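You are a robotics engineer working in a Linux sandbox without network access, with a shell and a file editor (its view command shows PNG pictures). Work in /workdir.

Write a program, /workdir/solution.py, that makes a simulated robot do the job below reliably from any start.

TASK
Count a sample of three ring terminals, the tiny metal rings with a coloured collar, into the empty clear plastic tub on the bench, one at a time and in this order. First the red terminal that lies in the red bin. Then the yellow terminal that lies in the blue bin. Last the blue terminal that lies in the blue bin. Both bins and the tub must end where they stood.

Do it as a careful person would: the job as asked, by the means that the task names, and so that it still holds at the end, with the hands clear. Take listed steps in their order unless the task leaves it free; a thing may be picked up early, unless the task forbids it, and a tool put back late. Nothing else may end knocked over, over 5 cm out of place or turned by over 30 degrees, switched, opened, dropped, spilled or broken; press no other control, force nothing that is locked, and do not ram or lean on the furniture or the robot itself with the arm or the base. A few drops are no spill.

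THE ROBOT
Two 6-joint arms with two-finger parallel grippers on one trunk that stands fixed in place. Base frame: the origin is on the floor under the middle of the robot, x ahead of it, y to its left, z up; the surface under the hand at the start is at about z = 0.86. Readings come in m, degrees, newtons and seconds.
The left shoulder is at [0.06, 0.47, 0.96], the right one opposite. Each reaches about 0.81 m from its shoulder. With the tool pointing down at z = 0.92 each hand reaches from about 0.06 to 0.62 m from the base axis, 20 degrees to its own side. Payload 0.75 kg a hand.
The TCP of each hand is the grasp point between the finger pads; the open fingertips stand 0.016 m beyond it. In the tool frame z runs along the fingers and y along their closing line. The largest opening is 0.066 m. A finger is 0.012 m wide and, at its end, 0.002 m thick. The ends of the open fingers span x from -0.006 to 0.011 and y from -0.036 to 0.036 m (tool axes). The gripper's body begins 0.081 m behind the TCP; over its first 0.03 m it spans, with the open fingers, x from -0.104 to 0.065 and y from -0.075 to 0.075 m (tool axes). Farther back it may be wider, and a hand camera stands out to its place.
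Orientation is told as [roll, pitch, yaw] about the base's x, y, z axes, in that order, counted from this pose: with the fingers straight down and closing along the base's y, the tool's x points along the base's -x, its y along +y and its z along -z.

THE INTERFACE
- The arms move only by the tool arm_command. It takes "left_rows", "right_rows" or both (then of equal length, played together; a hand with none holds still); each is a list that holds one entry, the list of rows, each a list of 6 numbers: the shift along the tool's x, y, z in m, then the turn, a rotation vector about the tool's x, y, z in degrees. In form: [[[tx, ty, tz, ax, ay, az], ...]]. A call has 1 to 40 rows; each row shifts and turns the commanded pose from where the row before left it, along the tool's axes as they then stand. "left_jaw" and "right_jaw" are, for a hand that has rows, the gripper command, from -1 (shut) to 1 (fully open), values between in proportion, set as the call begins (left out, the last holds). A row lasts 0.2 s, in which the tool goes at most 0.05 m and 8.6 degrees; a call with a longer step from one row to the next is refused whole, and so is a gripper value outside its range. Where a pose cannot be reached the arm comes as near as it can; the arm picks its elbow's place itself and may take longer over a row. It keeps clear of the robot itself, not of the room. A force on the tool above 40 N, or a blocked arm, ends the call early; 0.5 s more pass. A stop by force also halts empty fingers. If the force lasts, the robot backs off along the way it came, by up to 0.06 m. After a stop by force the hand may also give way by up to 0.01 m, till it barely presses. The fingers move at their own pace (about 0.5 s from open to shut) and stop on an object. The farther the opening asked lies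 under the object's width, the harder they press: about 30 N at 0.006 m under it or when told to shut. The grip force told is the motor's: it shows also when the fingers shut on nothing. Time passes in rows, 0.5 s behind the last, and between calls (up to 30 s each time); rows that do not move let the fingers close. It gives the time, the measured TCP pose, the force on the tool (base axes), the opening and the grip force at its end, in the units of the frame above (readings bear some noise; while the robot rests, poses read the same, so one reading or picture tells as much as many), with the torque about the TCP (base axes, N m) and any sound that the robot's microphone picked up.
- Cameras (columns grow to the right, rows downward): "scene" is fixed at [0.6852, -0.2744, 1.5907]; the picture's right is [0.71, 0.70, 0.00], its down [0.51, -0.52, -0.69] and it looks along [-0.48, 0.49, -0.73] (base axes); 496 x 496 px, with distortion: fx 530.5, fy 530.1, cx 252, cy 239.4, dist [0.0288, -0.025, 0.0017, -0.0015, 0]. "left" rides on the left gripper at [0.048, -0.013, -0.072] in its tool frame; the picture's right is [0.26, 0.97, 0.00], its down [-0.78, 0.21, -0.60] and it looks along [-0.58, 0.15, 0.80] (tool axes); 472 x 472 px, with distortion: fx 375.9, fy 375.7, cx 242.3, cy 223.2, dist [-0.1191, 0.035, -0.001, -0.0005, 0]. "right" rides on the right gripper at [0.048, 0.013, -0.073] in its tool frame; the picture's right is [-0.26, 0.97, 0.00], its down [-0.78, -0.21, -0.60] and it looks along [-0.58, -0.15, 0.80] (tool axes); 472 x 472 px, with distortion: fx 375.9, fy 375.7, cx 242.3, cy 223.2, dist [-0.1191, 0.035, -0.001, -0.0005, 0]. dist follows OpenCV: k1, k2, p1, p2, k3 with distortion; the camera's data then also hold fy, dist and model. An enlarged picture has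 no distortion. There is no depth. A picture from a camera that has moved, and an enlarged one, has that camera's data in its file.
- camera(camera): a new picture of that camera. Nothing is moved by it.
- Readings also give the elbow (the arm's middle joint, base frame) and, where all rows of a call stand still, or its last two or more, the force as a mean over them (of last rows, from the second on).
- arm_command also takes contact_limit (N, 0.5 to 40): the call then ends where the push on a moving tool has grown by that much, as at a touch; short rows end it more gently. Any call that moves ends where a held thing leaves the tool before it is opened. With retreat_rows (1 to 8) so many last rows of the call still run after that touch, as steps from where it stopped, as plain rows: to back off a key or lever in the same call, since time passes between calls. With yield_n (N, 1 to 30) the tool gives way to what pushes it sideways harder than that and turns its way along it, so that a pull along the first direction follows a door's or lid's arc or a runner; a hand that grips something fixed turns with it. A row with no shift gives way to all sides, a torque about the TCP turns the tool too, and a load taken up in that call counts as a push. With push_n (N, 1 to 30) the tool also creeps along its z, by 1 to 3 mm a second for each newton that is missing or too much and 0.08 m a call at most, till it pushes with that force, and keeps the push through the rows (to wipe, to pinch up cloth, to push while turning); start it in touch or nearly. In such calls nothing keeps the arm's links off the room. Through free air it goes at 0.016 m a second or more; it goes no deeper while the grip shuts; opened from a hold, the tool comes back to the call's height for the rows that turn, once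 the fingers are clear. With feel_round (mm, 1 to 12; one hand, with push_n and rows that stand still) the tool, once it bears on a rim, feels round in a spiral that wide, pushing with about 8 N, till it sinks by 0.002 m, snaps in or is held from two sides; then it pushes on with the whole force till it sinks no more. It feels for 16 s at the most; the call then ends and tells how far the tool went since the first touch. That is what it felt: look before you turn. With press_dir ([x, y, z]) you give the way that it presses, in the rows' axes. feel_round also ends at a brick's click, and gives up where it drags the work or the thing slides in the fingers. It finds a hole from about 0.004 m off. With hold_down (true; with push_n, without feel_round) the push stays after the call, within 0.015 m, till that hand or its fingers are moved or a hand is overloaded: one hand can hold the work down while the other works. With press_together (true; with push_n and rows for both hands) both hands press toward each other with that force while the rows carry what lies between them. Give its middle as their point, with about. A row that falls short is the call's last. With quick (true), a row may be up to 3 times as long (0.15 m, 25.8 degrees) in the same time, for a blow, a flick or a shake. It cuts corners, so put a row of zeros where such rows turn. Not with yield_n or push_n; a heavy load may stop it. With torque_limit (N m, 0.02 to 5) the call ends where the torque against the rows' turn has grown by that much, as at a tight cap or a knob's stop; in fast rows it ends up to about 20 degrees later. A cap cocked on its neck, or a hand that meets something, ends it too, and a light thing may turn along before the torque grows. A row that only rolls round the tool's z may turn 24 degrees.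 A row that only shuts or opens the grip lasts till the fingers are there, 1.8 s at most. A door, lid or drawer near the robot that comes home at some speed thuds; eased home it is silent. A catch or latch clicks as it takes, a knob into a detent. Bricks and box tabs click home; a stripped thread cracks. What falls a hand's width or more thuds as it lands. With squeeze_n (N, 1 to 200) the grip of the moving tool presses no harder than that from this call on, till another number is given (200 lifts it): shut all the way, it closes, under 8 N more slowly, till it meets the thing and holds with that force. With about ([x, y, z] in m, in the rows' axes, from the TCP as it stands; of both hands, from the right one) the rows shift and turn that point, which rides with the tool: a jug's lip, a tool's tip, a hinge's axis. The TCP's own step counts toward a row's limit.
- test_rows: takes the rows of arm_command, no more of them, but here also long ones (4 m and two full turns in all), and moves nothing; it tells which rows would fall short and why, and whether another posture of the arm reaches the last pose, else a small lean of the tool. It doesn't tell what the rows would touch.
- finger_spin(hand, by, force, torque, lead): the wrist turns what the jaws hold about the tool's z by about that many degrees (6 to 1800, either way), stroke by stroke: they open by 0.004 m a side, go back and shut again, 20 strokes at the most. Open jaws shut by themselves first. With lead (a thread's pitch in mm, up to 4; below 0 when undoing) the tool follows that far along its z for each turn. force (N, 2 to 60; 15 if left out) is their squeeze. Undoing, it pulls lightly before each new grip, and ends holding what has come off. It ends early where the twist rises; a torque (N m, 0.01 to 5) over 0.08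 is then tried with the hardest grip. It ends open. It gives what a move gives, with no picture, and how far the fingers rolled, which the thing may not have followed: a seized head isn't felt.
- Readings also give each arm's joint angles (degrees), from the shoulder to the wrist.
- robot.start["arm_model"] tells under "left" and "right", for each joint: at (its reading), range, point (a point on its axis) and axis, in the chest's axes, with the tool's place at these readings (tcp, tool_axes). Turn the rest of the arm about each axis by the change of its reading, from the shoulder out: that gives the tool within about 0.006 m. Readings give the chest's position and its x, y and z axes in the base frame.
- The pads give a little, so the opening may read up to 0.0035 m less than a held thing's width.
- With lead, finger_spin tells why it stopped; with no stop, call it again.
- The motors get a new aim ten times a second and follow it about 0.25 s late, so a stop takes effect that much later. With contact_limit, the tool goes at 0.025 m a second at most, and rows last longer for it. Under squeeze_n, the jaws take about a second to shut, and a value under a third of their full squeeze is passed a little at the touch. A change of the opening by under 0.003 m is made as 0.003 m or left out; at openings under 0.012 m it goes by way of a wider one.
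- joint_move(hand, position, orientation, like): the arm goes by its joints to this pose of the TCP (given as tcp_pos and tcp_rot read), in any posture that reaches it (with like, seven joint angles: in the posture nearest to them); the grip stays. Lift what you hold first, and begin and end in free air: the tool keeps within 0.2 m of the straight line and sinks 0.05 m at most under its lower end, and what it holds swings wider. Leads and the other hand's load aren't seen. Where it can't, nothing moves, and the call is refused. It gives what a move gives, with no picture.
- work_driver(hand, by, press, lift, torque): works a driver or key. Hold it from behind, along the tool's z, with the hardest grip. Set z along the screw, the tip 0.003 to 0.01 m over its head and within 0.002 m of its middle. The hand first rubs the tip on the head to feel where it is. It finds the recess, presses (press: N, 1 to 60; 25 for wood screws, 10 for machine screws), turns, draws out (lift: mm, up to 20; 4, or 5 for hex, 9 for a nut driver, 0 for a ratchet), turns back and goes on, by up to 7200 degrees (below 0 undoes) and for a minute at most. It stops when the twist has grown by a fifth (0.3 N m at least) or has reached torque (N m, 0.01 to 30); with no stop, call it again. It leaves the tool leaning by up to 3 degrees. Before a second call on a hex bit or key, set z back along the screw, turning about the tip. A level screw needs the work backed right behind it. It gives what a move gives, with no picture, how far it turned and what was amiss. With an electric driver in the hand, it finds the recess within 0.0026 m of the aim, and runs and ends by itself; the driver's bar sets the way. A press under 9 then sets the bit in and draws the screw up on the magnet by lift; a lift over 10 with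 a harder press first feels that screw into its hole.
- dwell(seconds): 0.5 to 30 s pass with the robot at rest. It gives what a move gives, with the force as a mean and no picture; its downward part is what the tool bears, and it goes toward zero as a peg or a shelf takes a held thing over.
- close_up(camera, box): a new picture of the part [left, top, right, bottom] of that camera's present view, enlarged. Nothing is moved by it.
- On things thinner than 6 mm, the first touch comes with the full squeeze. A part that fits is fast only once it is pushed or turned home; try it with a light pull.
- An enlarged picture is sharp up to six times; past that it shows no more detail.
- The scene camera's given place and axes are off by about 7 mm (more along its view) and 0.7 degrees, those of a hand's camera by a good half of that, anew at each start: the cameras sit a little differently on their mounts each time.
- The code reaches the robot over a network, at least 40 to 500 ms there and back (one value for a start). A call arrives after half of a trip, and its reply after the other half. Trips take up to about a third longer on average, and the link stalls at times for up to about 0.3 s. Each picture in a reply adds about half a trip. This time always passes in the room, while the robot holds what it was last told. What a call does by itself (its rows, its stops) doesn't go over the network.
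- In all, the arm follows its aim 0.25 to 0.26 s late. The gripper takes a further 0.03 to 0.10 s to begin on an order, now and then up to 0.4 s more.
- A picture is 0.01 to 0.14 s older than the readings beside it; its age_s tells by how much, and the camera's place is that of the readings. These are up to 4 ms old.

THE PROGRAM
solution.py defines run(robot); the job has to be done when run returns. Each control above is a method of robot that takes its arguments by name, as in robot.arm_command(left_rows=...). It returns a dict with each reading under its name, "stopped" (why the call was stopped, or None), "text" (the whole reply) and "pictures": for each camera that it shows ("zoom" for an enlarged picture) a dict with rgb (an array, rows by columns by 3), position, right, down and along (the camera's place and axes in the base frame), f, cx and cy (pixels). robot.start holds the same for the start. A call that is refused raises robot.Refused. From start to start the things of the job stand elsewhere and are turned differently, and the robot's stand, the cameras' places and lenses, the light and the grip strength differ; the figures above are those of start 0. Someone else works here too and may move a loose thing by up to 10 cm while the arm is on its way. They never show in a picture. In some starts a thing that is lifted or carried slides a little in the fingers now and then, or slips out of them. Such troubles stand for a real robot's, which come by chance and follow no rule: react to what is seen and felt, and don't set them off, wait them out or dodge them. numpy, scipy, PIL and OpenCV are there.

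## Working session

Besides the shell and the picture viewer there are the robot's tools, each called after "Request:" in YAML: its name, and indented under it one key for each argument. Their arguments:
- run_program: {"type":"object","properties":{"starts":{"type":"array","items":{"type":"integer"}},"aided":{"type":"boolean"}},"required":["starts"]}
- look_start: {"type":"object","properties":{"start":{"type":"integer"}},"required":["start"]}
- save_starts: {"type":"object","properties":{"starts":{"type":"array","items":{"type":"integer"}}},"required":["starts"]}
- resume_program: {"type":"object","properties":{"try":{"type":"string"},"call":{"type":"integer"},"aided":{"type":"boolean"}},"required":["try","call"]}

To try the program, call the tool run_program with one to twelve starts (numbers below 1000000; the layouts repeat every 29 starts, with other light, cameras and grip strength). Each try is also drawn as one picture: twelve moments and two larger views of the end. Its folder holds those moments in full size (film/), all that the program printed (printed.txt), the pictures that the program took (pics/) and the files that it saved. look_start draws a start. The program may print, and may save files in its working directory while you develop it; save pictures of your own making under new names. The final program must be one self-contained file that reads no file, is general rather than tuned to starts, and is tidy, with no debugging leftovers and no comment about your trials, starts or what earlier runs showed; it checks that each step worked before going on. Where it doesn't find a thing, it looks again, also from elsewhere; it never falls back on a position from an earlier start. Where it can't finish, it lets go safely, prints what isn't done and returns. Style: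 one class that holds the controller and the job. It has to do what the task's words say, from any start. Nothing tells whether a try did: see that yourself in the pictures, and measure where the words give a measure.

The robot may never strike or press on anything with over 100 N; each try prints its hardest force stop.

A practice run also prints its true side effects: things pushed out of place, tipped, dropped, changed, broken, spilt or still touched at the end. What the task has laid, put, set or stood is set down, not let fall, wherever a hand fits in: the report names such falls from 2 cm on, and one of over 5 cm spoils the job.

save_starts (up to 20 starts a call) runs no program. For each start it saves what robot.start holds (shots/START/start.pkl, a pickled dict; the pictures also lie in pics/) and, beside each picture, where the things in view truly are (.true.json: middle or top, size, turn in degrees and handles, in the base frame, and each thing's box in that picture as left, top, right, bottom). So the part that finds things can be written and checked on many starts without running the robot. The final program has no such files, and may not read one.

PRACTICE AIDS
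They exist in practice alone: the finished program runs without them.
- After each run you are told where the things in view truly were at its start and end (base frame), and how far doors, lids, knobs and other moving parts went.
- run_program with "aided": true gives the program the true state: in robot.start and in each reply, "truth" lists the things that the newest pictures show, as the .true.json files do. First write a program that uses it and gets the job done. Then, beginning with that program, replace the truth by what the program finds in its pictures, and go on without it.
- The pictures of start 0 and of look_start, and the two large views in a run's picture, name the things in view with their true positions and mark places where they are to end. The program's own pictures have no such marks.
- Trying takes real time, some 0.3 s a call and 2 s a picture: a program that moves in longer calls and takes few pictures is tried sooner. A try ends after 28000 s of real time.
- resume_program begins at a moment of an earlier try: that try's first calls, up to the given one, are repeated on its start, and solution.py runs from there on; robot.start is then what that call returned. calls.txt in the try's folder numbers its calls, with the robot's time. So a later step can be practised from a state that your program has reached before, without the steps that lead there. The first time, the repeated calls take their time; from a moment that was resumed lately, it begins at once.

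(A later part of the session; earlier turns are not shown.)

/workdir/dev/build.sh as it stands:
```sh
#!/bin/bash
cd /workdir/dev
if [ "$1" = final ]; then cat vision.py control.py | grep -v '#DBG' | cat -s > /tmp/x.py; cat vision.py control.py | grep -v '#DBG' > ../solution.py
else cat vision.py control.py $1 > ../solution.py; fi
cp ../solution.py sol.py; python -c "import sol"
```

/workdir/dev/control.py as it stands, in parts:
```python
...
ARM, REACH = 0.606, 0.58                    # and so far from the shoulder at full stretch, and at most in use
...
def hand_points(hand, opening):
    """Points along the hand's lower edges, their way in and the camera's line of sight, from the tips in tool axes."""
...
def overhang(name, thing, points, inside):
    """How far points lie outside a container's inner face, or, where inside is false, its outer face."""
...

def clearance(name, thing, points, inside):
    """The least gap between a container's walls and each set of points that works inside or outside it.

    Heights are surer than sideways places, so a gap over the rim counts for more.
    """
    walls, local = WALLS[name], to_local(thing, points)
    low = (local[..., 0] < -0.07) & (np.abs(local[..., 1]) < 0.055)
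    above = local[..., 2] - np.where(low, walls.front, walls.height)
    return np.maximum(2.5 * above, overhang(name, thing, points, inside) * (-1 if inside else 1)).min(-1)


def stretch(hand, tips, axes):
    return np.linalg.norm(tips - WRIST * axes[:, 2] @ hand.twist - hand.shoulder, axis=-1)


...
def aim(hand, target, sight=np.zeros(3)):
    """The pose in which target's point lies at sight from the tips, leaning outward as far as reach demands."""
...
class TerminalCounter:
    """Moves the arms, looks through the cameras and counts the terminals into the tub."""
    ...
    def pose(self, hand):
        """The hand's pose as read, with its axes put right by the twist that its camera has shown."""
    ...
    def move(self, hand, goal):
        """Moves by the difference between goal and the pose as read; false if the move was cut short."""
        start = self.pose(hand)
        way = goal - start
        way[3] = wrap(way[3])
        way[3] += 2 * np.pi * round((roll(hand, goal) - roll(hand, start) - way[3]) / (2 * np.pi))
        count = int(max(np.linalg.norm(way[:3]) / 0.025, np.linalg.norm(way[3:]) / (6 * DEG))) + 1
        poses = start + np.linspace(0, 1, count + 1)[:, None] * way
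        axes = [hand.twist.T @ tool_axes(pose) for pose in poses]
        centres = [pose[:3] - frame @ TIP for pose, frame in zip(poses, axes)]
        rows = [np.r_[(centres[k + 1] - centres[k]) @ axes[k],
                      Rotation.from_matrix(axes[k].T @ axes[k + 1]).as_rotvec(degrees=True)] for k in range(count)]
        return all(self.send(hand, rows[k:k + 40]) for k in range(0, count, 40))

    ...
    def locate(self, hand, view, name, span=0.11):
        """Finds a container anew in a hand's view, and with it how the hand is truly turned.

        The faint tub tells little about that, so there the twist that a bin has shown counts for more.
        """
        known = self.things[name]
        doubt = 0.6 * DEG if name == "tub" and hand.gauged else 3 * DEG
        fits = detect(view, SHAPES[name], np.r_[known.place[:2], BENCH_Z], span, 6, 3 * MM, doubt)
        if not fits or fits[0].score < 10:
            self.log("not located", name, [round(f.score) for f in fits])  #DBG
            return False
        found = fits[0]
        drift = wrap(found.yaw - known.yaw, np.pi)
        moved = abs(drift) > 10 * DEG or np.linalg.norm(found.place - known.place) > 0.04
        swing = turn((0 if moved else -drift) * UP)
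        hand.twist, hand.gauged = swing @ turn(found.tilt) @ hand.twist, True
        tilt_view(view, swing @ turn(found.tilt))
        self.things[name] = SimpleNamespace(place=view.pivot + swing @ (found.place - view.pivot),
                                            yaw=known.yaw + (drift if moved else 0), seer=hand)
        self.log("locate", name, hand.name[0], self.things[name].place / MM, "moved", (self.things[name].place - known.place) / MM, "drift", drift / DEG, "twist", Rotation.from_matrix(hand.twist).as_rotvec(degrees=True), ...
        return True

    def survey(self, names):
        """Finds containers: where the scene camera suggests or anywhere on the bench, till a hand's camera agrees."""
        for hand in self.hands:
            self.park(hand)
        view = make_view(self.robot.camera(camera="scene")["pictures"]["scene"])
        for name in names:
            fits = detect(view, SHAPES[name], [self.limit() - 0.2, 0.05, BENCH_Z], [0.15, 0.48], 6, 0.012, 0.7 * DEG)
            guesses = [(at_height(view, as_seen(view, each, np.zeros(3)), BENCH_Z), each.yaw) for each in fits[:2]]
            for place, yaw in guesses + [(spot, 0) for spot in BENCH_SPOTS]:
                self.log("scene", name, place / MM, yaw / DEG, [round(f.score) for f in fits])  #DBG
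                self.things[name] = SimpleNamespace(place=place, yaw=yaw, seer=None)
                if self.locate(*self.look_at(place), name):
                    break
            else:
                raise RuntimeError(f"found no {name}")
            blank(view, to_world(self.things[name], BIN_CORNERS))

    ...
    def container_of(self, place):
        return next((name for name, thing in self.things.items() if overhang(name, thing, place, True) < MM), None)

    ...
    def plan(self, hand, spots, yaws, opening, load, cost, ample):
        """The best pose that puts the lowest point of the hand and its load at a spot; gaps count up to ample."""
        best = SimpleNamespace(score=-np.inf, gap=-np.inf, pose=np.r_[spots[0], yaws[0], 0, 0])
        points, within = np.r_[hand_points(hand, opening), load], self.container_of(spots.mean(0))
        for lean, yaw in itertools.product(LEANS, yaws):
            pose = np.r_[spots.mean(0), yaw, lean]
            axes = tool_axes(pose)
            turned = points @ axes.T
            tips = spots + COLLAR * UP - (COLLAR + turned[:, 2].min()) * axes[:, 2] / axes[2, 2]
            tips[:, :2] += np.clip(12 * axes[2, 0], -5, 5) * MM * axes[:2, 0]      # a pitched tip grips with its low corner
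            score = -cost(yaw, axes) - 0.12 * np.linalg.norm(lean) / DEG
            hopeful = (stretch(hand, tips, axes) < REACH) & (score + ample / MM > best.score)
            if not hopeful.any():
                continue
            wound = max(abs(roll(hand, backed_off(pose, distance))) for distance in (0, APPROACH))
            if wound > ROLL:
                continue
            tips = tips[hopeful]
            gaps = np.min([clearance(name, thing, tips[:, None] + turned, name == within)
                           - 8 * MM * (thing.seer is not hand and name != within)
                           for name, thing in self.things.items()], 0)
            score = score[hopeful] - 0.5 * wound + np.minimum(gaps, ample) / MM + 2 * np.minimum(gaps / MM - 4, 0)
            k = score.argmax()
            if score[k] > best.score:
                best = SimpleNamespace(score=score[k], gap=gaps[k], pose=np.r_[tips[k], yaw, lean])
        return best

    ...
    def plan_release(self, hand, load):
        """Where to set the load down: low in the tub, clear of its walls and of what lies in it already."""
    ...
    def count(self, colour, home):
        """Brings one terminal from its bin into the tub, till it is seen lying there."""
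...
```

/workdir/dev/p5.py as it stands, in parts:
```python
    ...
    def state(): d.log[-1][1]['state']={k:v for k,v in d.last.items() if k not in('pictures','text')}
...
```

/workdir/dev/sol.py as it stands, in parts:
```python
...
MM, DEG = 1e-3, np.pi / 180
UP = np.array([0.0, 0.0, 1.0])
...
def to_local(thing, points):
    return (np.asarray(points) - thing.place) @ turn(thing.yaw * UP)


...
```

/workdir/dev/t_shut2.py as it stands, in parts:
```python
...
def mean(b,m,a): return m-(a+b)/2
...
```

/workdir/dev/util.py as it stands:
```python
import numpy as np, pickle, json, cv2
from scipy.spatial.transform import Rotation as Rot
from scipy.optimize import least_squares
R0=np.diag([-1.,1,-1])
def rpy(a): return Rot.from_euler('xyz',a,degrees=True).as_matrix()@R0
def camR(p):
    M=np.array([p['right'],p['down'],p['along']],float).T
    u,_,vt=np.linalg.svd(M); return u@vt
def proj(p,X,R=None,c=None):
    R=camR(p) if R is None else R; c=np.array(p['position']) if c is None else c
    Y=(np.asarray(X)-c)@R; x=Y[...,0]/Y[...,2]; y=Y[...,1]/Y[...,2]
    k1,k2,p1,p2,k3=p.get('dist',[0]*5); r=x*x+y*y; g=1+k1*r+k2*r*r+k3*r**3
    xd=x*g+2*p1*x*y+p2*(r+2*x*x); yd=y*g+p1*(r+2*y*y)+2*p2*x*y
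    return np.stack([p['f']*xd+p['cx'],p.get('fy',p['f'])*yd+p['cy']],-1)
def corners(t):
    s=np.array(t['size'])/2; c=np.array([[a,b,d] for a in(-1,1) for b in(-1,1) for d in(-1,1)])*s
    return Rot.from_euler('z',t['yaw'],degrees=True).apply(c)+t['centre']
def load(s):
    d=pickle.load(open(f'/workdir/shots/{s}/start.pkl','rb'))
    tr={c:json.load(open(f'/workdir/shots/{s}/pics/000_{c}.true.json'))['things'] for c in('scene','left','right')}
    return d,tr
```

```bash
cd /workdir/dev; cat vision.py
```

```text
"""Counts a red, a yellow and a blue ring terminal from their bins into the clear tub.

Bins, tub and terminals are found by matching their outlines to the pictures. The same fits
tell how each hand truly stands, so the last centimetres of every approach are steered by sight.
Lengths are in metres and angles in radians, unless a name or a comment says otherwise.
"""
import itertools
from collections import namedtuple
from types import SimpleNamespace

import cv2
import numpy as np
from scipy.optimize import least_squares
from scipy.spatial.transform import Rotation

MM, DEG = 1e-3, np.pi / 180
UP = np.array([0.0, 0.0, 1.0])
BENCH_Z = 0.86
FLOOR = 4 * MM                              # floor of a bin or the tub, over the bench
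TOOL_DOWN = np.diag([-1.0, 1.0, -1.0])
TIP = np.array([3.5, 0, 16]) * MM           # middle between the fingertips, tool frame
FULL_OPENING = 66 * MM
COLOURS = ("red", "yellow", "blue")
COLLAR = 3.25 * MM                          # height of a lying collar's axis

# Sections of one finger in the tool frame: z, x from, x to, y from, y to (beyond half the opening).
FINGER = np.array([[16, -1.3, 8.4, 0, 2.2], [-8, -10, 13.5, 2.4, 12.5], [-25, -17, 21, 4, 21],
                   [-40, -23, 27, 5.5, 26], [-52, -25, 30, 7, 27], [-74, -19, 20, 7, 27]]) * MM


# ---------------------------------------------------------------------------------- geometry

def turn(vector):
    return cv2.Rodrigues(np.asarray(vector, float))[0]


def wrap(angle, period=2 * np.pi):
    return (angle + period / 2) % period - period / 2


def heading(angle):
    return np.array([np.cos(angle), np.sin(angle), 0.0])


def unit(vector):
    return vector / (np.linalg.norm(vector, axis=-1, keepdims=True) + 1e-12)


def chain(points):
    """The segments that join a run of points."""
    points = np.asarray(points, float)
    return np.stack([points[:-1], points[1:]], 1)


def line(start, end, pieces):
    return chain(np.linspace(start, end, pieces + 1))


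def arc(centre, first, second, start, end, pieces):
    angle = np.linspace(start, end, pieces + 1)[:, None] * DEG
    return chain(centre + np.cos(angle) * first + np.sin(angle) * second)


def to_world(thing, points):
    return np.asarray(points) @ turn(thing.yaw * UP).T + thing.place


def to_local(thing, points):
    return (np.asarray(points) - thing.place) @ turn(thing.yaw * UP)


# ---------------------------------------------------------------------------------- pictures

def make_view(picture):
    left, _, right = np.linalg.svd(np.array([picture["right"], picture["down"], picture["along"]], float).T)
    origin = np.array(picture["position"], float)
    return SimpleNamespace(
        rgb=cv2.GaussianBlur(picture["rgb"].astype(np.float32), (0, 0), 0.7),
        origin=origin, axes=left @ right, pivot=origin, dist=picture.get("dist", [0] * 5),
        focal=np.array([picture["f"], picture.get("fy", picture["f"])]),
        centre=np.array([picture["cx"], picture["cy"]]),
        free=np.ones(picture["rgb"].shape[:2], np.float32))


def project(view, points):
    seen = (points - view.origin) @ view.axes
    depth = np.maximum(seen[..., 2], 1e-3)
    x, y = seen[..., 0] / depth, seen[..., 1] / depth
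    k1, k2, p1, p2, k3 = view.dist
    r2 = np.minimum(x * x + y * y, 1.2)
    gain = 1 + r2 * (k1 + r2 * (k2 + r2 * k3))
    u = x * gain + 2 * p1 * x * y + p2 * (r2 + 2 * x * x)
    v = y * gain + 2 * p2 * x * y + p1 * (r2 + 2 * y * y)
    return np.clip(np.stack([u, v], -1) * view.focal + view.centre, -1e4, 1e4)


def pixels_per_metre(view, points):
    return view.focal[0] / np.maximum((points - view.origin) @ view.axes[:, 2], 0.02)


def at_height(view, point, z):
    """Where the line of sight through a point meets the level z."""
    ray = point - view.origin
    return view.origin + ray * (z - view.origin[2]) / min(ray[2], -1e-3)


def sample(image, pixels):
    flat = pixels.reshape(len(pixels), -1, 2).astype(np.float32)
    values = cv2.remap(image, flat, None, cv2.INTER_LINEAR, borderMode=cv2.BORDER_CONSTANT)
    return values.reshape(pixels.shape[:-1] + image.shape[2:])


def as_seen(view, thing, points):
    """Points of a fitted thing, placed where the view that it was fitted to shows them."""
    return (to_world(thing, points) - view.pivot) @ turn(thing.tilt) + view.pivot


def tilt_view(view, rotation):
    view.origin, view.axes = view.pivot + rotation @ (view.origin - view.pivot), rotation @ view.axes


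def blank(view, points):
    """Marks the part of a view that lies behind these points as hidden."""
    hull = cv2.convexHull(project(view, points).astype(np.int32))
    cv2.fillConvexPoly(view.free, hull, 0)
    cv2.polylines(view.free, [hull], True, 0, 4)


def tint(rgb, colour):
    """How strongly a pixel is of a colour: near 0 for grey, towards 1 for the pure colour."""
    red, green, blue = np.moveaxis(rgb, -1, 0)
    high, low = {"red": (red, np.maximum(green, 2 * green - blue)),
                 "yellow": (np.minimum(red, green), blue), "blue": (blue, red)}[colour]
    return (high - low) / (high + low + 30)


def step(before, _, after):
    return after - before


def edge(before, _, after):
    return np.sqrt(np.square(after - before).sum(-1))


def ridge(before, middle, after):
    """A bright line; a slight step between its sides counts as well, but not a strong one."""
    rise = np.abs(after - before)
    return middle - np.maximum(before, after) + 0.7 * rise * np.exp(-rise / 0.1)


def belief(contrast, shape):
    contrast = np.maximum(contrast, 0)
    return np.square(contrast / (contrast + shape.faint))


# ---------------------------------------------------------------------------------- shapes
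# An outline is a list of segments in the thing's own frame, as seen from an eye in that frame.

def bin_outline(eye):
    """The silhouette of a bin whose low wall lies towards -x."""
    signs = ((-1, -1), (1, -1), (1, 1), (-1, 1))
    corners = np.array([[sx * x, sy * y, z] for x, y, z in ((92.4, 73.9, 90), (89.9, 70.2, 0)) for sx, sy in signs]
                       + [[-94, -60, 50.5], [-94, 60, 50.5]]) * MM
    rays = corners[:8] - eye
    shadow = rays[:, :2] / np.maximum(-rays[:, 2:], 5 * MM)
    hull = cv2.convexHull(shadow.astype(np.float32), returnPoints=False)[:, 0]
    sides = [{(3, 0): (9, 8)}.get(side, side) for side in zip(hull, np.roll(hull, -1))]
    return np.concatenate([chain(np.linspace(corners[a], corners[b], 19)[1:-1])[::1 if abs(a - b) != 4 else 3]
                           for a, b in sides])


def tub_outline(_):
    """The bright lines along the rim and round the floor."""
    parts = []
    for long, short, radius, z in np.array([[78, 42.1, 21.5, 60], [67.5, 32, 17, 7.5]]) * MM:
        for k, (sx, sy) in enumerate(((1, 1), (-1, 1), (-1, -1), (1, -1))):
            centre = np.array([sx * (long - radius), sy * (short - radius), z])
            parts.append(arc(centre, radius * heading(0), radius * heading(90 * DEG), 90 * k, 90 * k + 90, 4))
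            start = parts[-1][-1, 1]
            parts.append(line(start, start * ([-1, 1, 1], [1, -1, 1])[k % 2], (10, 4)[k % 2]))
    return np.concatenate(parts)


def terminal_outline(eye, rolled):
    """Collar, neck and ring; the origin lies under the collar's middle and the ring towards +x."""
    radius, half, ring, outer, inner, neck = np.array([3.1, 8, 19.05, 5.95, 3.25, 2.5]) * MM
    along, across, middle = heading(0), heading(90 * DEG), COLLAR * UP
    away = unit((middle - eye) * [0, 1, 1])
    side = np.cross(along, away)
    plastic, metal = [], [arc(ring * along, outer * along, outer * across, -145, 145, 14),
                          arc(ring * along, inner * along, inner * across, 0, 360, 10)]
    for sign in (1, -1):
        flank, end = middle + sign * radius * side, middle + sign * half * along
        plastic.append(line(flank - 0.85 * half * along, flank + 0.85 * half * along, 7))
        plastic.append(arc(end, radius * side, radius * away * np.sign(sign * (eye - end)[0]), 35, 145, 3))
        metal.append(line([half + 2 * MM, sign * neck, 0], [ring - outer, sign * neck, 0], 2))
    edge_on = abs(away @ turn([rolled, 0, 0])[:, 2]) < 0.35
    return np.concatenate([*plastic, on_plate(np.concatenate(metal), rolled)[::3 if edge_on else 1]])


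def on_plate(points, rolled):
    """Points of a terminal's metal plate, when it is rolled so far about its collar."""
    return (points - 2.45 * MM * UP) @ turn([rolled, 0, 0]).T + COLLAR * UP


def fingertip_outline(opening):
    """The silhouette of both fingers' ends as the hand's own camera sees it, tool frame."""
    finger = np.concatenate([line([13.3, 12.4, -8], [8.8, 3, 14], 8), line([7, 0, 16], [0.2, 0, 16], 3),
                             line([-1.9, 0.2, 14], [-9.85, 2.4, -8], 8)]) * MM + [0, opening / 2, 0]
    return np.concatenate([finger[:, ::-1], finger * [1, -1, 1]])


def bin_shape(colour):
    return SimpleNamespace(
        outline=bin_outline, image=lambda rgb: tint(rgb, colour), contrast=step, faint=0.06, probe=2 * MM,
        cell=3 * MM, slack=2, radius=0.125, yaws=np.arange(-90, 90, 5) * DEG, chance=0.15, apart=0.012,
        reaches=np.array([16, 10, 6, 4]) * MM, accept=0.35, least=24)


def terminal_shape(rolled):
    return SimpleNamespace(
        outline=lambda eye: terminal_outline(eye, rolled), rolled=rolled, image=lambda rgb: np.log(rgb + 25),
        contrast=edge, faint=0.12, probe=0.4 * MM, cell=0.5 * MM, slack=1, radius=0.027,
        yaws=np.arange(0, 360, 7.5) * DEG, chance=0.2, apart=0.008, reaches=np.array([1.8, 1.2, 0.8, 0.6]) * MM,
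        accept=0.28, least=24)


BINS = {colour: bin_shape(colour) for colour in ("red", "blue")}
TUB = SimpleNamespace(
    outline=tub_outline, image=lambda rgb: np.log(rgb.mean(-1) + 20), contrast=ridge, faint=0.014, probe=3 * MM,
    cell=1.5 * MM, slack=2, radius=0.09, yaws=np.arange(0, 180, 5) * DEG, chance=0.2, apart=0.008,
    reaches=np.array([8, 5, 3, 2]) * MM, accept=0.2, least=24)
TERMINALS = [terminal_shape(rolled * DEG) for rolled in (0, 138, -138)]     # flat, or on its back and ring's edge
FINGERTIPS = SimpleNamespace(image=lambda rgb: np.log(rgb.max(-1) + 30), contrast=step, faint=0.2, probe=0)


# ---------------------------------------------------------------------------------- matching

def normals(ends):
    return unit((ends[..., 1, :] - ends[..., 0, :])[..., ::-1] * [1, -1])


def match(view, image, shape, ends, scale, reach):
    """For each projected segment, the best line of contrast within reach on either side of it."""
    middle, normal = ends.mean(1), normals(ends)
    steps = np.linspace(-1, 1, 2 * int(np.clip(2 * reach * scale.max(), 4, 20)) + 1)
    offsets = (np.maximum(reach * scale, 1.2)[:, None] * steps)
    spots = (middle[:, None, None] + offsets[..., None, None] * normal[:, None, None]
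             + np.array([[-0.33], [0], [0.33]]) * (ends[:, 1] - ends[:, 0])[:, None, None])
    probe = (np.maximum(shape.probe * scale, 1.3)[:, None] * normal)[:, None, None]
    free = np.minimum(sample(view.free, spots - probe), sample(view.free, spots + probe)).min(2) > 0.9
    contrast = shape.contrast(*(sample(image, spots + k * probe).mean(2) for k in (-1, 0, 1)))
    before, here, after = contrast[:, :-2], contrast[:, 1:-1], contrast[:, 2:]
    weights = belief(here, shape) * ((here >= before) & (here >= after) & free[:, :-2] & free[:, 2:])
    best = np.arange(len(ends)), (weights * np.exp(-2 * steps[1:-1] ** 2)).argmax(1)
    vertex = 0.5 * (after - before)[best] / np.maximum((2 * here - before - after)[best], 1e-6)
    shift = offsets[:, 1:-1][best] + np.clip(vertex, -0.5, 0.5) * (offsets[:, 1] - offsets[:, 0])
    return SimpleNamespace(points=middle + shift[:, None] * normal, normal=normal, weight=weights[best],
                           visible=free[:, len(steps) // 2], width=offsets[:, -1])


def align(view, image, shape, draw, scale, start, prior, spread, reaches):
    """Adjusts the parameters of draw, which gives projected segments, till they lie on the picture's lines."""
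    values = np.array(start, float)
    for reach in reaches:
        found = match(view, image, shape, draw(values), scale, reach)
        gain = np.sqrt(found.weight) * 4 / found.width

        def misfit(trial):
            gaps = ((draw(trial).mean(1) - found.points) * found.normal).sum(1) * gain
            return np.r_[np.sign(gaps) * np.sqrt(np.log1p(gaps ** 2)), (trial - prior) / spread]

        values = least_squares(misfit, values, method="lm", x_scale=spread, xtol=1e-4, ftol=1e-4, max_nfev=60).x
    return values, match(view, image, shape, draw(values), scale, reaches[-1])


def fit(view, image, shape, place, yaw, z_spread, tilt_spread):
    """Refines a thing's pose, together with the tilt by which the view's own pose is off."""
    def posed(values):
        world = outline @ turn(values[3] * UP).T + values[:3]
        return (world - view.pivot) @ turn([*values[4:], 0]) + view.pivot

    start = np.r_[place, yaw, 0, 0]
    outline = shape.outline((view.origin - place) @ turn(yaw * UP))
    spread = np.array([0.03, 0.03, z_spread, 0.3, tilt_spread, tilt_spread])
    values, found = align(view, image, shape, lambda trial: project(view, posed(trial)),
                          pixels_per_metre(view, posed(start).mean(1)), start, start, spread, shape.reaches)
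    seen = int(found.visible.sum())
    surprise = np.square((values - start) / spread)[[2, 4, 5]].sum()
    total = (found.weight * found.visible).sum()
    return SimpleNamespace(shape=shape, place=values[:3], yaw=wrap(values[3]), tilt=np.r_[values[4:], 0], seen=seen,
                           quality=total / max(seen, 1), score=total - shape.chance * seen - 0.5 * surprise)


def search(view, image, shape, centre, span, count):
    """The most likely places and yaws of a thing standing at centre's height, within span of it."""
    margin, half = int(shape.radius / shape.cell) + 1, np.ceil(np.ones(2) * span / shape.cell / 2).astype(int) * 2
    xs, ys = (centre[k] + shape.cell * np.arange(-half[k] - margin, half[k] + margin + 1) for k in (0, 1))
    grid = np.stack([*np.meshgrid(xs, ys), np.full((len(ys), len(xs)), centre[2])], -1).astype(np.float32)
    cell_pixels = shape.cell * pixels_per_metre(view, centre)
    smooth = cv2.GaussianBlur(image, (0, 0), max(0.4 * cell_pixels, 0.1))
    probe = max(shape.probe / shape.cell, 1.3 / cell_pixels, 1)
    disc = cv2.getStructuringElement(cv2.MORPH_ELLIPSE, (2 * shape.slack + 1,) * 2)
    levels, maps = {}, {}

    def shifted(plane, by):
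        return cv2.warpAffine(plane, np.c_[np.eye(2), -by], plane.shape[1::-1])

    def evidence(level, sector):
        if level not in levels:
            pixels = project(view, grid + level * 3 * MM * UP)
            free = cv2.erode(sample(view.free, pixels), np.ones((2 * int(probe) + 3,) * 2))
            levels[level] = sample(smooth, pixels), (free > 0.9).astype(np.float32)
        if (level, sector) not in maps:
            plane, free = levels[level]
            along = heading(sector * 22.5 * DEG)[:2]
            across = along[::-1] * [-1, 1]
            plane = (plane + shifted(plane, probe * along) + shifted(plane, -probe * along)) / 3
            sides, ends = ((shifted(plane, -probe * way), plane, shifted(plane, probe * way)) for way in (across, along))
            contrast = shape.contrast(*sides) - np.maximum(shape.contrast(*ends), 0)
            maps[level, sector] = (cv2.dilate(belief(contrast, shape) * free, disc) - shape.chance) * free
        return maps[level, sector]

    scores = np.zeros((len(shape.yaws), half[1] + 1, half[0] + 1), np.float32)
    for total, yaw in zip(scores, shape.yaws):
        for start, end in shape.outline((view.origin - centre) @ turn(yaw * UP)) @ turn(yaw * UP).T:
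            if abs(end[2] - start[2]) > np.hypot(*(end - start)[:2]):
                continue
            sector = round(np.arctan2(*(end - start)[1::-1]) / (22.5 * DEG)) % (16 if shape.contrast is step else 8)
            column, row = np.round((start + end)[:2] / 2 / shape.cell).astype(int) + margin
            total += evidence(round((start[2] + end[2]) / (6 * MM)), sector)[
                row:row + 2 * half[1] + 1:2, column:column + 2 * half[0] + 1:2]
    best, peaks = scores.max(0), []
    if shape.contrast is edge:              # a terminal, which can lie only where the picture has colour
        collars = sample(view.rgb, project(view, grid[margin:-margin:2, margin:-margin:2] + COLLAR * UP))
        best *= cv2.dilate(np.max([tint(collars, colour) for colour in COLOURS], 0), np.ones((3, 3))) > 0.2
    while len(peaks) < count and best.max() > 0:
        row, column = np.unravel_index(best.argmax(), best.shape)
        peaks.append((grid[margin + 2 * row, margin + 2 * column].astype(float), shape.yaws[scores[:, row, column].argmax()]))
        cv2.circle(best, (int(column), int(row)), round(shape.apart / shape.cell / 2), 0, -1)
    return peaks


def detect(view, shape, centre, span, count, z_spread, tilt_spread):
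    """Accepted fits of a shape within span of centre, the best first."""
    image = shape.image(view.rgb)
    fits = [fit(view, image, shape, place, yaw, z_spread, tilt_spread)
            for place, yaw in search(view, image, shape, np.asarray(centre, float), span, count)]
    return sorted((f for f in fits if f.quality > shape.accept and f.seen >= shape.least), key=lambda f: -f.score)


def collar_colour(view, terminal):
    """The colour of a fitted terminal's collar or None, and whether it stands out clearly with a metal ring."""
    def colours(points):
        pixels = project(view, as_seen(view, terminal, points))
        return sample(view.rgb, pixels)[:, sample(view.free, pixels).min(0) > 0.9]

    def prominence(band):
        one, middle, other = np.log(band + 25)
        return np.median(((middle - one) * (middle - other)).sum(-1)) if len(middle) > 3 else 0

    def collar(offsets):
        return colours(np.array([[[x, y, 3.3] for x in range(-6, 7)] for y in offsets]) * MM)

    ring = [[[19, 0, 0] + r * heading(a * DEG) for a in range(-135, 136, 15)] for r in (1, 4.6, 8.5)]
    ring = on_plate(np.array(ring) * MM, terminal.shape.rolled)
    plastic, metal = collar((-2, -1, 0, 1, 2)), colours(ring[1:2])
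    if min(plastic.shape[1], metal.shape[1]) < 4:
        return None, False
    plastic, metal = (np.median(part, 1).mean(0) for part in (plastic, metal))
    colour = max(COLOURS, key=lambda name: tint(plastic, name))
    distinct = (prominence(collar((-5.5, 0, 5.5))) > 0.2
                or (prominence(colours(ring)) > 0.1 and terminal.quality > 0.47))
    strength = tint(plastic, colour)
    return colour if strength > 0.2 else None, distinct and strength > tint(metal, colour) + 0.08


def find_terminals(view, centre, span, count):
    """The terminals that a hand's view shows within span of centre, the clearest first."""
    fits = [each for shape in TERMINALS for each in detect(view, shape, centre, span, count, 5 * MM, 2 * DEG)]
    for each in fits:
        each.colour, each.clear = collar_colour(view, each)
    found, taken = [], np.empty((0, 2))
    for each in sorted(fits, key=lambda each: abs(each.shape.rolled) - each.score - 5 * each.clear):
        parts = project(view, as_seen(view, each, np.array([[0, 0, 3], [10, 0, 2], [19, 0, 1]]) * MM))
        apart = np.linalg.norm(taken[:, None] - parts, axis=-1) / pixels_per_metre(view, each.place)
        if each.colour and np.all(apart > 5.5 * MM):
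            each.place = as_seen(view, each, np.zeros(3))
            found.append(each)
            taken = np.r_[taken, parts]
    return found


def follow(view, terminal, span, trust):
    """A known terminal as a closer view shows it, at most span to the side and trust up or down; or None."""
    def merit(each):
        return each.score + 4 * (each.shape is terminal.shape) + 4 * np.cos(each.yaw - terminal.yaw)

    fits = [each for shape in TERMINALS for each in detect(view, shape, terminal.place, span, 3, 5 * MM, 2 * DEG)
            if abs(wrap(each.yaw - terminal.yaw, np.pi)) < 20 * DEG and collar_colour(view, each)[0] == terminal.colour]
    if not fits:
        return None
    seen = max(fits, key=merit)
    place = as_seen(view, seen, np.zeros(3))
    seen.place = at_height(view, place, np.clip(place[2], terminal.place[2] - trust, terminal.place[2] + trust))
    seen.colour = terminal.colour
    return seen


def fit_mount(view, opening):
    """From a view in the tool frame: the camera's shift and turn that put the fingertips where they are seen."""
    image, outline = FINGERTIPS.image(view.rgb), fingertip_outline(opening)
    shifts = np.stack(np.meshgrid(*[np.arange(-15, 16, 1.5) * MM] * 3), -1).reshape(-1, 3)
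    ends = project(view, outline[None, ::2] - shifts[:, None, None])
    middles, probes = ends.mean(2), 6 * normals(ends)
    darker = np.clip(sample(image, middles + probes) - sample(image, middles - probes), -0.5, 0.5).mean(1)
    values, found = align(
        view, image, FINGERTIPS,
        lambda trial: project(view, (outline - view.origin - trial[:3]) @ turn(trial[3:]) + view.origin),
        pixels_per_metre(view, outline.mean(1)), np.r_[shifts[darker.argmax()], 0, 0, 0], np.zeros(6),
        np.repeat([5 * MM, 0.5 * DEG], 3), np.array([2.5, 1.2, 0.7]) * MM)
    return SimpleNamespace(shift=values[:3], skew=turn(values[3:]), quality=found.weight.mean())
```

```bash
cd /workdir/dev; cat p20.py; cat fs.sh lg.sh
```

```text
class Probe(TerminalCounter):
    def truths_now(self):
        T = self.robot.camera(camera="scene")["truth"]
        T = sum(T.values(), []) if isinstance(T, dict) else T
        tub = next((t for t in T if "tub" in t["name"]), None)
        o = []
        for t in T:
            if t["name"] == "ring terminal":
                p = np.array(t["centre"])
                d = overhang("tub", SimpleNamespace(place=np.r_[tub["centre"][:2], p[2]], yaw=tub["yaw"] * DEG), p, True) / MM if tub else 999
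                o.append("%s y%.0f t%.0f o%.0f" % (np.round(p / MM), t["yaw"], t["tilt"], d))
        self.log("TRUTH", *o, "|", *("%s %s %.0f" % (t["name"][:3], np.round(np.array(t["centre"][:2]) / MM), t["yaw"]) for t in T if "tub" in t["name"] or "bin" in t["name"]))

    def put(self, hand, load):
        self.left -= 1
        if self.left < 0:
            return super().put(hand, load)
        rng = self.rng
        while True:
            name = rng.choice([self.home, "tub", "tub", "tub"]); thing = self.things[name]
            spot = to_world(thing, np.r_[rng.uniform(-0.13, 0.13, 2), 0])
            d = [overhang(n, t, spot + 0.1 * UP, False) for n, t in self.things.items()]
            if 0.008 < min(d) < 0.02 and -0.08 < spot[0] - self.things[self.home].place[0] < 0.08 and np.linalg.norm((spot - hand.shoulder)[:2]) < 0.56 and self.things["blue bin"].place[1] < spot[1] < self.things["red bin"].place[1]: break
        yaw = np.arctan2(*(spot - hand.shoulder)[1::-1]) + rng.uniform(-100, 100) * DEG
        self.log("DROP", spot / MM)
        self.travel(hand, np.r_[spot[:2], CARRY_Z, yaw, 0, 0])
        self.reach(hand, np.r_[spot[:2], BENCH_Z + (0.075 if min(d[:2]) > 0.04 else 0.1), yaw, 0, 0], 0.004)
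        self.grip(hand, self.opening(hand) + PLAY)
        self.misses = []
        self.rise(hand)
        self.truths_now()
        return False

    def count(self, colour, home):
        self.home, self.left, self.rng = home, 2, np.random.default_rng(int(abs(self.state["left_tcp_pos"][0]) * 1e6) + len(colour))
        self.log("COLOUR", colour)
        try:
            super().count(colour, home)
            self.log("COUNTED", colour, self.counted[colour] / MM)
        except RuntimeError as e:
            self.log("FAILED", str(e))


def run(robot):
    Probe(robot).run()
f () 
{ 
    dev/lg.sh $1 ' h |mount|scene|locate|release|pinch| at \[.*\]$' 400 | grep -E "TRUTH|grasp|grip|lost|not in view|SLIDE|COL|COUNT|FAIL|STOP|stray|unsure" | python -c "
import sys,re
for l in sys.stdin:
    l=l.strip()
    if 'TRUTH' in l:
        b=re.findall(r'\[[-0-9. ]+ 86[23]\.\] y-?\d+ t\d+ o-?\d+',l); print('\n'+l.split()[0],'TRUE',b,re.findall(r'wei \[.*?\] -?\d+',l),end=' ')
    elif 'grasp' in l:
        m=re.search(r'\] (\S+) \[(.*?)\] gap (\S+) open (\S+) score (\S+)',l); v=[float(x) for x in m.group(2).split()]; print('G@%s(L%.0f g%s o%s s%s)'%(l.split()[0],(v[1]**2+v[2]**2)**.5,m.group(3),m.group(4)[:2],m.group(5)),end=' ')
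    elif 'grip' in l: print(' '.join(re.findall(r'(?:stall|grip) \S+?\.\d',l)),end='; ')
    elif 'SLIDE' in l: print('SL'+re.search(r'\[.*?\]',l).group(0),end=' ')
    elif 'stray' in l: print('S@'+l.split()[0],end=' ')
    else: print(l[:60],end='; ')
";
    echo
}
f $1
#!/bin/bash
# compact log: lg.sh run [pattern to drop]
sed -E 's/\([-0-9. ]+\)//g; s/ +/ /g; s/\[ /[/g' /workdir/runs/$1/log.txt | grep -vE "${2:- h |locate|scene|mount}" | cut -c1-${3:-150}
```

```bash
cd /workdir/dev; cat t_plan2.py | head -50; sed -n 250,260p control.py; ls ../shots | tr '\n' ' '
```

```text
import sol
from sol import *
from util import load
np.set_printoptions(precision=0,suppress=True,linewidth=200)
for s in range(20):
    d,tr=load(s); T=sum(tr.values(),[])
    t=[t for t in T if 'tub' in t['name']][0]; b=[t for t in T if 'COUNT' in t['name']][0]
    print(s,np.array(t['centre'][:2])*1e3,t['yaw'],np.array(b['centre'][:2])*1e3,'dR %.0f dL %.0f'%(1e3*np.hypot(t['centre'][0]-.06,t['centre'][1]+.47),1e3*np.hypot(t['centre'][0]-.06,t['centre'][1]-.47)))
for reach,z in((0.58,7),(0.58,14),(0.59,14)):
  sol.REACH=reach; print(reach,z)
  for s in (0,15,16,14,13):
    d,tr=load(s); T=sum(tr.values(),[])
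    c=TerminalCounter(SimpleNamespace(start=d))
    for n,k,o in(('tub','tub',0),('red bin','REJ',90),('blue bin','COUNT',90)):
        t=[t for t in T if k in t['name']][0]; c.things[n]=SimpleNamespace(place=np.r_[t['centre'][:2],.86],yaw=(t['yaw']+o)*DEG,seer=None)
    tub=c.things['tub']; h=c.hands[1]; o=''
    spots=np.array([[x,y,FLOOR+z*MM] for x in(-12,0,12) for y in np.arange(-24,25,2)])*[MM,MM,1]
    for nm,ld,yaws in(('fwd',1,[90,-90]),('rev',-1,[90,-90]),('along',1,[0,180]),('any',1,np.arange(0,360,15))):
        load_=np.array([[8,-3,.7],[8,3,.7],[-23,-5,.7],[-23,5,.7]])*MM*[ld,1,1]+[ld*0.003,0,0]
        p,g=c.plan(h,to_world(tub,spots),tub.yaw+np.array(yaws)*DEG,np.r_[hand_points(h,0.0125),load_],lambda *a:np.zeros(len(spots))); l=to_local(tub,p[:3])
        o+=f" | {nm} {l[:2]*1e3} y{wrap(p[3]-tub.yaw)/DEG:.0f} roll{roll(h,p)/DEG:.0f} lean{np.linalg.norm(p[4:])/DEG:.0f} gap{g*1e3:.0f}"
    print(s,o)
        tilt_view(view, hand.twist)
        self.dump.append((self.state["t"], hand.name, dict(vars(view), rgb=picture["rgb"], free=view.free.astype(np.uint8)), self.pose(hand), {k: dict(vars(v)) for k, v in self.things.items()}))  #DBG
        self.truths.append(getattr(self, 'truth', None))  #DBG
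        return view

    def look(self, hand):
        reply = self.robot.camera(camera=hand.name)
        self.truth = reply.get("truth")  #DBG
        return self.hand_view(hand, reply["pictures"][hand.name])

    def look_at(self, spot, hand=None, yaw=0):
0 1 10 11 12 13 14 15 16 17 18 19 2 29 3 30 31 32 33 34 35 36 37 38 39 4 40 41 42 43 44 45 46 47 48 5 58 59 6 60 61 62 63 64 65 66 67 68 69 7 70 71 72 73 74 75 76 77 8 9 
```

```bash
cd /workdir/dev; cat t_map.py | head -50; cat ds.py | head -30
```

```text
import sys,time
from sol import *
from util import load
d,tr=load(4)
def setup(bx=0.37,by=-0.17):
    c=TerminalCounter(SimpleNamespace(start=d))
    c.things={'blue bin':SimpleNamespace(place=np.array([bx,by,.86]),yaw=0,seer=None),'red bin':SimpleNamespace(place=np.array([bx,by+.44,.86]),yaw=0,seer=None),'tub':SimpleNamespace(place=np.array([bx-.05,by+.22,.86]),yaw=0,seer=None)}
    return c
def fits(b,t,m=0.5*MM):
    p=to_local(b,to_world(t,np.array([[-8,-3,0],[-8,3,0],[25,0,0],[19,6,0],[19,-6,0],[23,4,0],[23,-4,0]])*MM))
    return np.all(np.abs(p[:,0])<87*MM-m) and np.all(np.abs(p[:,1])<67.5*MM-m)
if __name__=='__main__':
  c=setup(); b=c.things['blue bin']; h=c.hands[1]
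  for yaw in map(float,sys.argv[1:]):
    print('yaw',yaw); t0=time.time(); n=0
    for y in (-60,-56,-50,-40,0,50,58):
        o='%4d'%y
        for x in(-77,-70,-60,-45,0,40,58):
            t=SimpleNamespace(place=b.place+np.array([x,y,4])*MM,yaw=yaw*DEG,shape=TERMINALS[0])
            if not fits(b,t): o+=' |'+' '*21; continue
            p=c.plan_grasp(h,t); n+=1; ax=tool_axes(p.pose)
            o+=' |%s%2.0f y%4.0f L%2.0f r%2.0f g%3.0f'%('LA'[int(p.grip.turns[0]==0)],p.grip.opening/MM,wrap(p.pose[3]-t.yaw)/DEG,np.linalg.norm(p.pose[4:])/DEG,np.arcsin(abs(ax[2,1]))/DEG,p.gap/MM)
        print(o,flush=True)
    print('s/plan',(time.time()-t0)/n)
from util import *
from core import *
import glob,os
np.set_printoptions(precision=2,suppress=True,linewidth=200)
def fing(w):
    out=[]
    for s in(1,-1):
        f=lambda x,y,z:np.array([x,s*(w*500+y),z])/1000
        for a,b,n in((f(13.3,12.4,-8),f(8.8,3.0,14),8),(f(7,0,16),f(0.2,0,16),3),(f(-1.9,.2,14),f(-9.85,2.4,-8),8)):
            P=np.linspace(a,b,n+1); sg=np.stack([P[:-1],P[1:]],1); out.append(sg if s>0 else sg[:,::-1])
    return np.concatenate(out)
def calib(p,st,h):
    v=mkview(p); R=rpy(st[h+'_tcp_rot']); v.origin=R.T@(v.origin-st[h+'_tcp_pos']); v.axes=R.T@v.axes
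    im=np.log(cv2.GaussianBlur(p['rgb'].astype(np.float32),(0,0),0.8).max(2)+30)
    seg=fing(st[h+'_gripper_width']); G=np.stack(np.meshgrid(*[np.arange(-15,16,1.5)/1000]*3),-1).reshape(-1,3)
    e=project(v,seg[None,::2]-G[:,None,None]); al=e[:,:,1]-e[:,:,0]; n=al[...,::-1]*[1,-1]/np.linalg.norm(al,axis=-1,keepdims=True); m=e.mean(2)
    sc=np.clip(sample(im,m-6*n)-sample(im,m+6*n),-.5,.5).mean(1); x=np.r_[G[sc.argmax()]*1000,0,0,0]
    px=lambda x:project(v,(seg-v.origin)@turn(np.radians(x[3:]))+v.origin-x[:3]/1000)
    for reach in(10,5,3):
        m=match(v,im,px(x),step_c,1.5,reach,0.2)
        f=least_squares(lambda x:np.r_[((px(x).mean(1)-m[0])*m[1]).sum(1)*np.sqrt(m[2])/max(reach/6,0.3),x/[5,5,5,.5,.5,.5]],x,loss='soft_l1'); x=f.x
    return x
FING=np.array([[16,-1.3,8.4,0,2.2],[-8,-10,13.5,2.4,12.5],[-25,-17,21,4,21],[-40,-23,27,5.5,26],[-52,-25,30,7,27],[-72,-19,20,7,27]])/1000
def handview(p,st,h,cal):
    v=mkview(p); R=rpy(st[h+'_tcp_rot']); t=np.array(st[h+'_tcp_pos'])
    v.origin=v.origin+R@cal[:3]/1000; v.axes=turn(R@np.radians(cal[3:]))@v.axes; v.pivot=t+R@[0.0035,0,0.016]; v.tool=R
    w=st[h+'_gripper_width']
    for s in(1,-1):
        P=np.array([[x,s*(w/2+y),z] for z,x0,x1,y0,y1 in FING for x in(x0,x1) for y in(y0,y1)])
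        hull=cv2.convexHull(project(v,t+P@R.T).astype(np.int32)); cv2.fillConvexPoly(v.free,hull,0); cv2.polylines(v.free,[hull],True,0,5)
```

```bash
cd /workdir/dev; cp control.py control_042.py; python - <<'E'
s=open('control.py').read()
def rep(a,b):
    global s
    assert s.count(a)==1,(a,s.count(a))
    s=s.replace(a,b)
rep('''def clearance(name, thing, points, inside):
    """The least gap between a container's walls and each set of points that works inside or outside it.

    Heights are surer than sideways places, so a gap over the rim counts for more.
    """''','''def clearance(name, thing, points, inside, doubt=0):
    """The least gap between a container's walls and each set of points that works inside or outside it.

    Heights are surer than sideways places, so a gap over the rim counts for more and doubt is not taken off it.
    """''')
rep('''overhang(name, thing, points, inside) * (-1 if inside else 1)).min(-1)''','''overhang(name, thing, points, inside) * (-1 if inside else 1) - doubt).min(-1)''')
rep('''        start = self.pose(hand)
        way = goal - start
''','''        start, goal = self.pose(hand), aim(hand, goal)
        way = goal - start
''')
rep('''        moved = abs(drift) > 10 * DEG or np.linalg.norm(found.place - known.place) > 0.04
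''','''        moved = (abs(drift) > 10 * DEG or np.linalg.norm(found.place - known.place) > 0.04
                 or (name == "tub" and self.tub_home is not None))
''')
rep('''yaw=known.yaw + (drift if moved else 0), seer=hand)''','''yaw=known.yaw + (drift if moved else 0), seen_at=self.state["t"])''')
rep('''SimpleNamespace(place=place, yaw=yaw, seer=None)''','''SimpleNamespace(place=place, yaw=yaw, seen_at=None)''')
rep('''        points, within = np.r_[hand_points(hand, opening), load], self.container_of(spots.mean(0))
''','''        points, within = np.r_[hand_points(hand, opening), load], self.container_of(spots.mean(0))
        doubts = {name: 0 if name == within or thing.seen_at == self.state["t"] else 15 * MM
                  for name, thing in self.things.items()}
''')
rep('''            hopeful = (stretch(hand, tips, axes) < REACH) & (score + ample / MM > best.score)''','''            hopeful = (stretch(hand, tips + 0.02 * UP, axes) < REACH) & (score + ample / MM > best.score)''')
rep('''            gaps = np.min([clearance(name, thing, tips[:, None] + turned, name == within)
                           - 8 * MM * (thing.seer is not hand and name != within)
''','''            gaps = np.min([clearance(name, thing, tips[:, None] + turned, name == within, doubts[name])
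''')
open('control.py','w').write(s)
E
./build.sh; cat vision.py control_042.py > sol_old.py
cat > t_rel.py <<'E'
import sol, sol_old
from sol import *
from util import load
np.set_printoptions(precision=0,suppress=True,linewidth=200)
for s in range(20):
    d,tr=load(s); T=sum(tr.values(),[]); o='%2d'%s
    for k in (0,1):
      for m in (sol_old,sol):
        c=m.TerminalCounter(SimpleNamespace(start=dict(d)))
        h=c.hands[k]; c.state[h.name+'_gripper_width']=0.006
        for n,kk,oo in(('tub','tub',0),('red bin','REJ',90),('blue bin','COUNT',90)):
            t=[t for t in T if kk in t['name']][0]; c.things[n]=SimpleNamespace(place=np.r_[t['centre'][:2],.86],yaw=(t['yaw']+oo)*DEG,seer=h if n!=('blue bin','red bin')[k] else None,seen_at=None)
        ld=np.array([[8,-3,.7],[8,3,.7],[-23,-5,.7],[-23,5,.7]])*MM+[0.003,0,0]
        p=c.plan_release(h,ld); l=to_local(c.things['tub'],p.pose[:3])
        o+=" | %s L%2.0f g%4.1f"%(l*1e3,np.linalg.norm(p.pose[4:])/DEG,p.gap*1e3)
    print(o,flush=True)
E
time python t_rel.py
```

```text
 0 | [-0.  4.  8.] L 3 g13.3 | [-0.  4.  8.] L 3 g13.3 | [-0. 14. 24.] L21 g10.6 | [-0.  9. 21.] L21 g 7.1
 1 | [-0.  4.  8.] L 3 g13.3 | [-0.  4.  8.] L 3 g13.3 | [ 0. -4.  8.] L 3 g13.3 | [ 0. -4.  8.] L 3 g13.3
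 2 | [ 0. -4.  8.] L 3 g13.3 | [-0. -4.  8.] L 3 g13.3 | [-0. -4.  8.] L 3 g13.3 | [-0. -4.  8.] L 3 g13.3
 3 | [-0. -4.  8.] L 3 g13.3 | [-0. -4.  8.] L 3 g13.3 | [-0. -4.  8.] L 3 g13.3 | [-0. -4.  8.] L 3 g13.3
 4 | [ 0. -4.  8.] L 3 g13.3 | [ 0. -4.  8.] L 3 g13.3 | [10. -4.  8.] L 3 g13.3 | [10. -4.  8.] L 3 g13.2
 5 | [-0.  4.  8.] L 3 g13.3 | [-0.  4.  8.] L 3 g13.3 | [ 0. -4.  8.] L 3 g13.3 | [ 0. -4.  8.] L 3 g13.3
 6 | [0. 4. 8.] L 3 g13.3 | [0. 4. 8.] L 3 g13.3 | [-10.   4.   9.] L12 g13.1 | [ 0. -0.  9.] L18 g12.3
 7 | [0. 4. 8.] L 3 g13.3 | [0. 4. 8.] L 3 g13.3 | [-0. -4.  8.] L 3 g13.3 | [-0. -4.  8.] L 3 g13.3
 8 | [-0.  4.  8.] L 3 g13.3 | [-0.  4.  8.] L 3 g13.3 | [-0.  4.  8.] L 3 g13.3 | [0. 4. 8.] L 3 g13.3
 9 | [-0.  4.  8.] L 3 g13.3 | [-0.  4.  8.] L 3 g13.3 | [0. 4. 8.] L 3 g13.3 | [0. 4. 8.] L 3 g13.3
10 | [-0.  4.  8.] L 3 g13.3 | [-0.  4.  8.] L 3 g13.3 | [-0.  4.  8.] L 3 g13.3 | [-0.  4.  8.] L 3 g13.3
11 | [ 0. -4.  8.] L 3 g13.3 | [ 0. -4.  8.] L 3 g13.3 | [10.  4.  8.] L 3 g13.3 | [10. -0.  7.] L 0 g12.8
12 | [ 0. -4.  8.] L 3 g13.3 | [ 0. -4.  8.] L 3 g13.3 | [20. -0.  7.] L 6 g12.6 | [20. -7. 10.] L 9 g13.0
13 | [-0.  4.  8.] L 3 g13.3 | [-0.  4.  8.] L 3 g13.3 | [ 0. 11. 11.] L15 g11.9 | [10. 11. 11.] L15 g11.9
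14 | [-0.  4.  8.] L 3 g13.3 | [-0.  4.  8.] L 3 g13.3 | [0. 0. 7.] L 3 g12.4 | [-10.   1.   7.] L 3 g12.2
15 | [ 0. -4.  8.] L 3 g13.3 | [ 0. -4.  8.] L 3 g13.3 | [ 12. -16.  26.] L27 g 8.8 | [  3. -16.  21.] L30 g 6.5
16 | [ 0. -4.  8.] L 3 g13.3 | [ 0. -4.  8.] L 3 g13.3 | [  1. -11.  22.] L21 g12.6 | [ 20. -11.  23.] L18 g12.2
17 | [-0. -4.  8.] L 3 g13.3 | [ 0. -4.  8.] L 3 g13.1 | [-0. -4.  8.] L 3 g13.3 | [-0. -4.  8.] L 3 g13.3
18 | [ 0. -4.  8.] L 3 g13.3 | [ 0. -4.  8.] L 3 g13.3 | [-0. -4.  8.] L 6 g13.4 | [20. -4.  8.] L 3 g13.3
19 | [ 0. -4.  8.] L 3 g13.3 | [ 0. -4.  8.] L 3 g13.3 | [10.  4.  8.] L 3 g13.3 | [10.  4.  8.] L 3 g13.1
real	1m35.750s
user	1m27.313s
sys	0m8.518s
```

```bash
cd /workdir/dev; sed -i 's/stretch(hand, tips + 0.02 \* UP, axes)/stretch(hand, tips, axes)/' control.py; ./build.sh; sed -i 's/for s in range(20)/for s in (0,6,12,15,16,17)/' t_rel.py; python t_rel.py; ./build.sh p20.py; grep -n "stretch(" control.py
```

```text
 0 | [-0.  4.  8.] L 3 g13.3 | [-0.  4.  8.] L 3 g13.3 | [-0. 14. 24.] L21 g10.6 | [-20.  11.  18.] L18 g 8.9
 6 | [0. 4. 8.] L 3 g13.3 | [0. 4. 8.] L 3 g13.3 | [-10.   4.   9.] L12 g13.1 | [-10.   4.   9.] L12 g13.1
12 | [ 0. -4.  8.] L 3 g13.3 | [ 0. -4.  8.] L 3 g13.3 | [20. -0.  7.] L 6 g12.6 | [20. -4.  8.] L 6 g13.0
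15 | [ 0. -4.  8.] L 3 g13.3 | [ 0. -4.  8.] L 3 g13.3 | [ 12. -16.  26.] L27 g 8.8 | [ 12. -16.  26.] L27 g 8.8
16 | [ 0. -4.  8.] L 3 g13.3 | [ 0. -4.  8.] L 3 g13.3 | [  1. -11.  22.] L21 g12.6 | [  1. -11.  22.] L21 g12.6
17 | [-0. -4.  8.] L 3 g13.3 | [-0. -4.  8.] L 3 g13.3 | [-0. -4.  8.] L 3 g13.3 | [-0. -4.  8.] L 3 g13.3
75:def stretch(hand, tips, axes):
93:        if stretch(hand, pose[:3], tool_axes(pose)) < REACH:
396:            hopeful = (stretch(hand, tips, axes) < REACH) & (score + ample / MM > best.score)
462:            return stretch(hand, ends, axes).max() + 0.01 * roll(hand, pose) ** 2 - 10 * min(gap - 15 * MM, 0)
```

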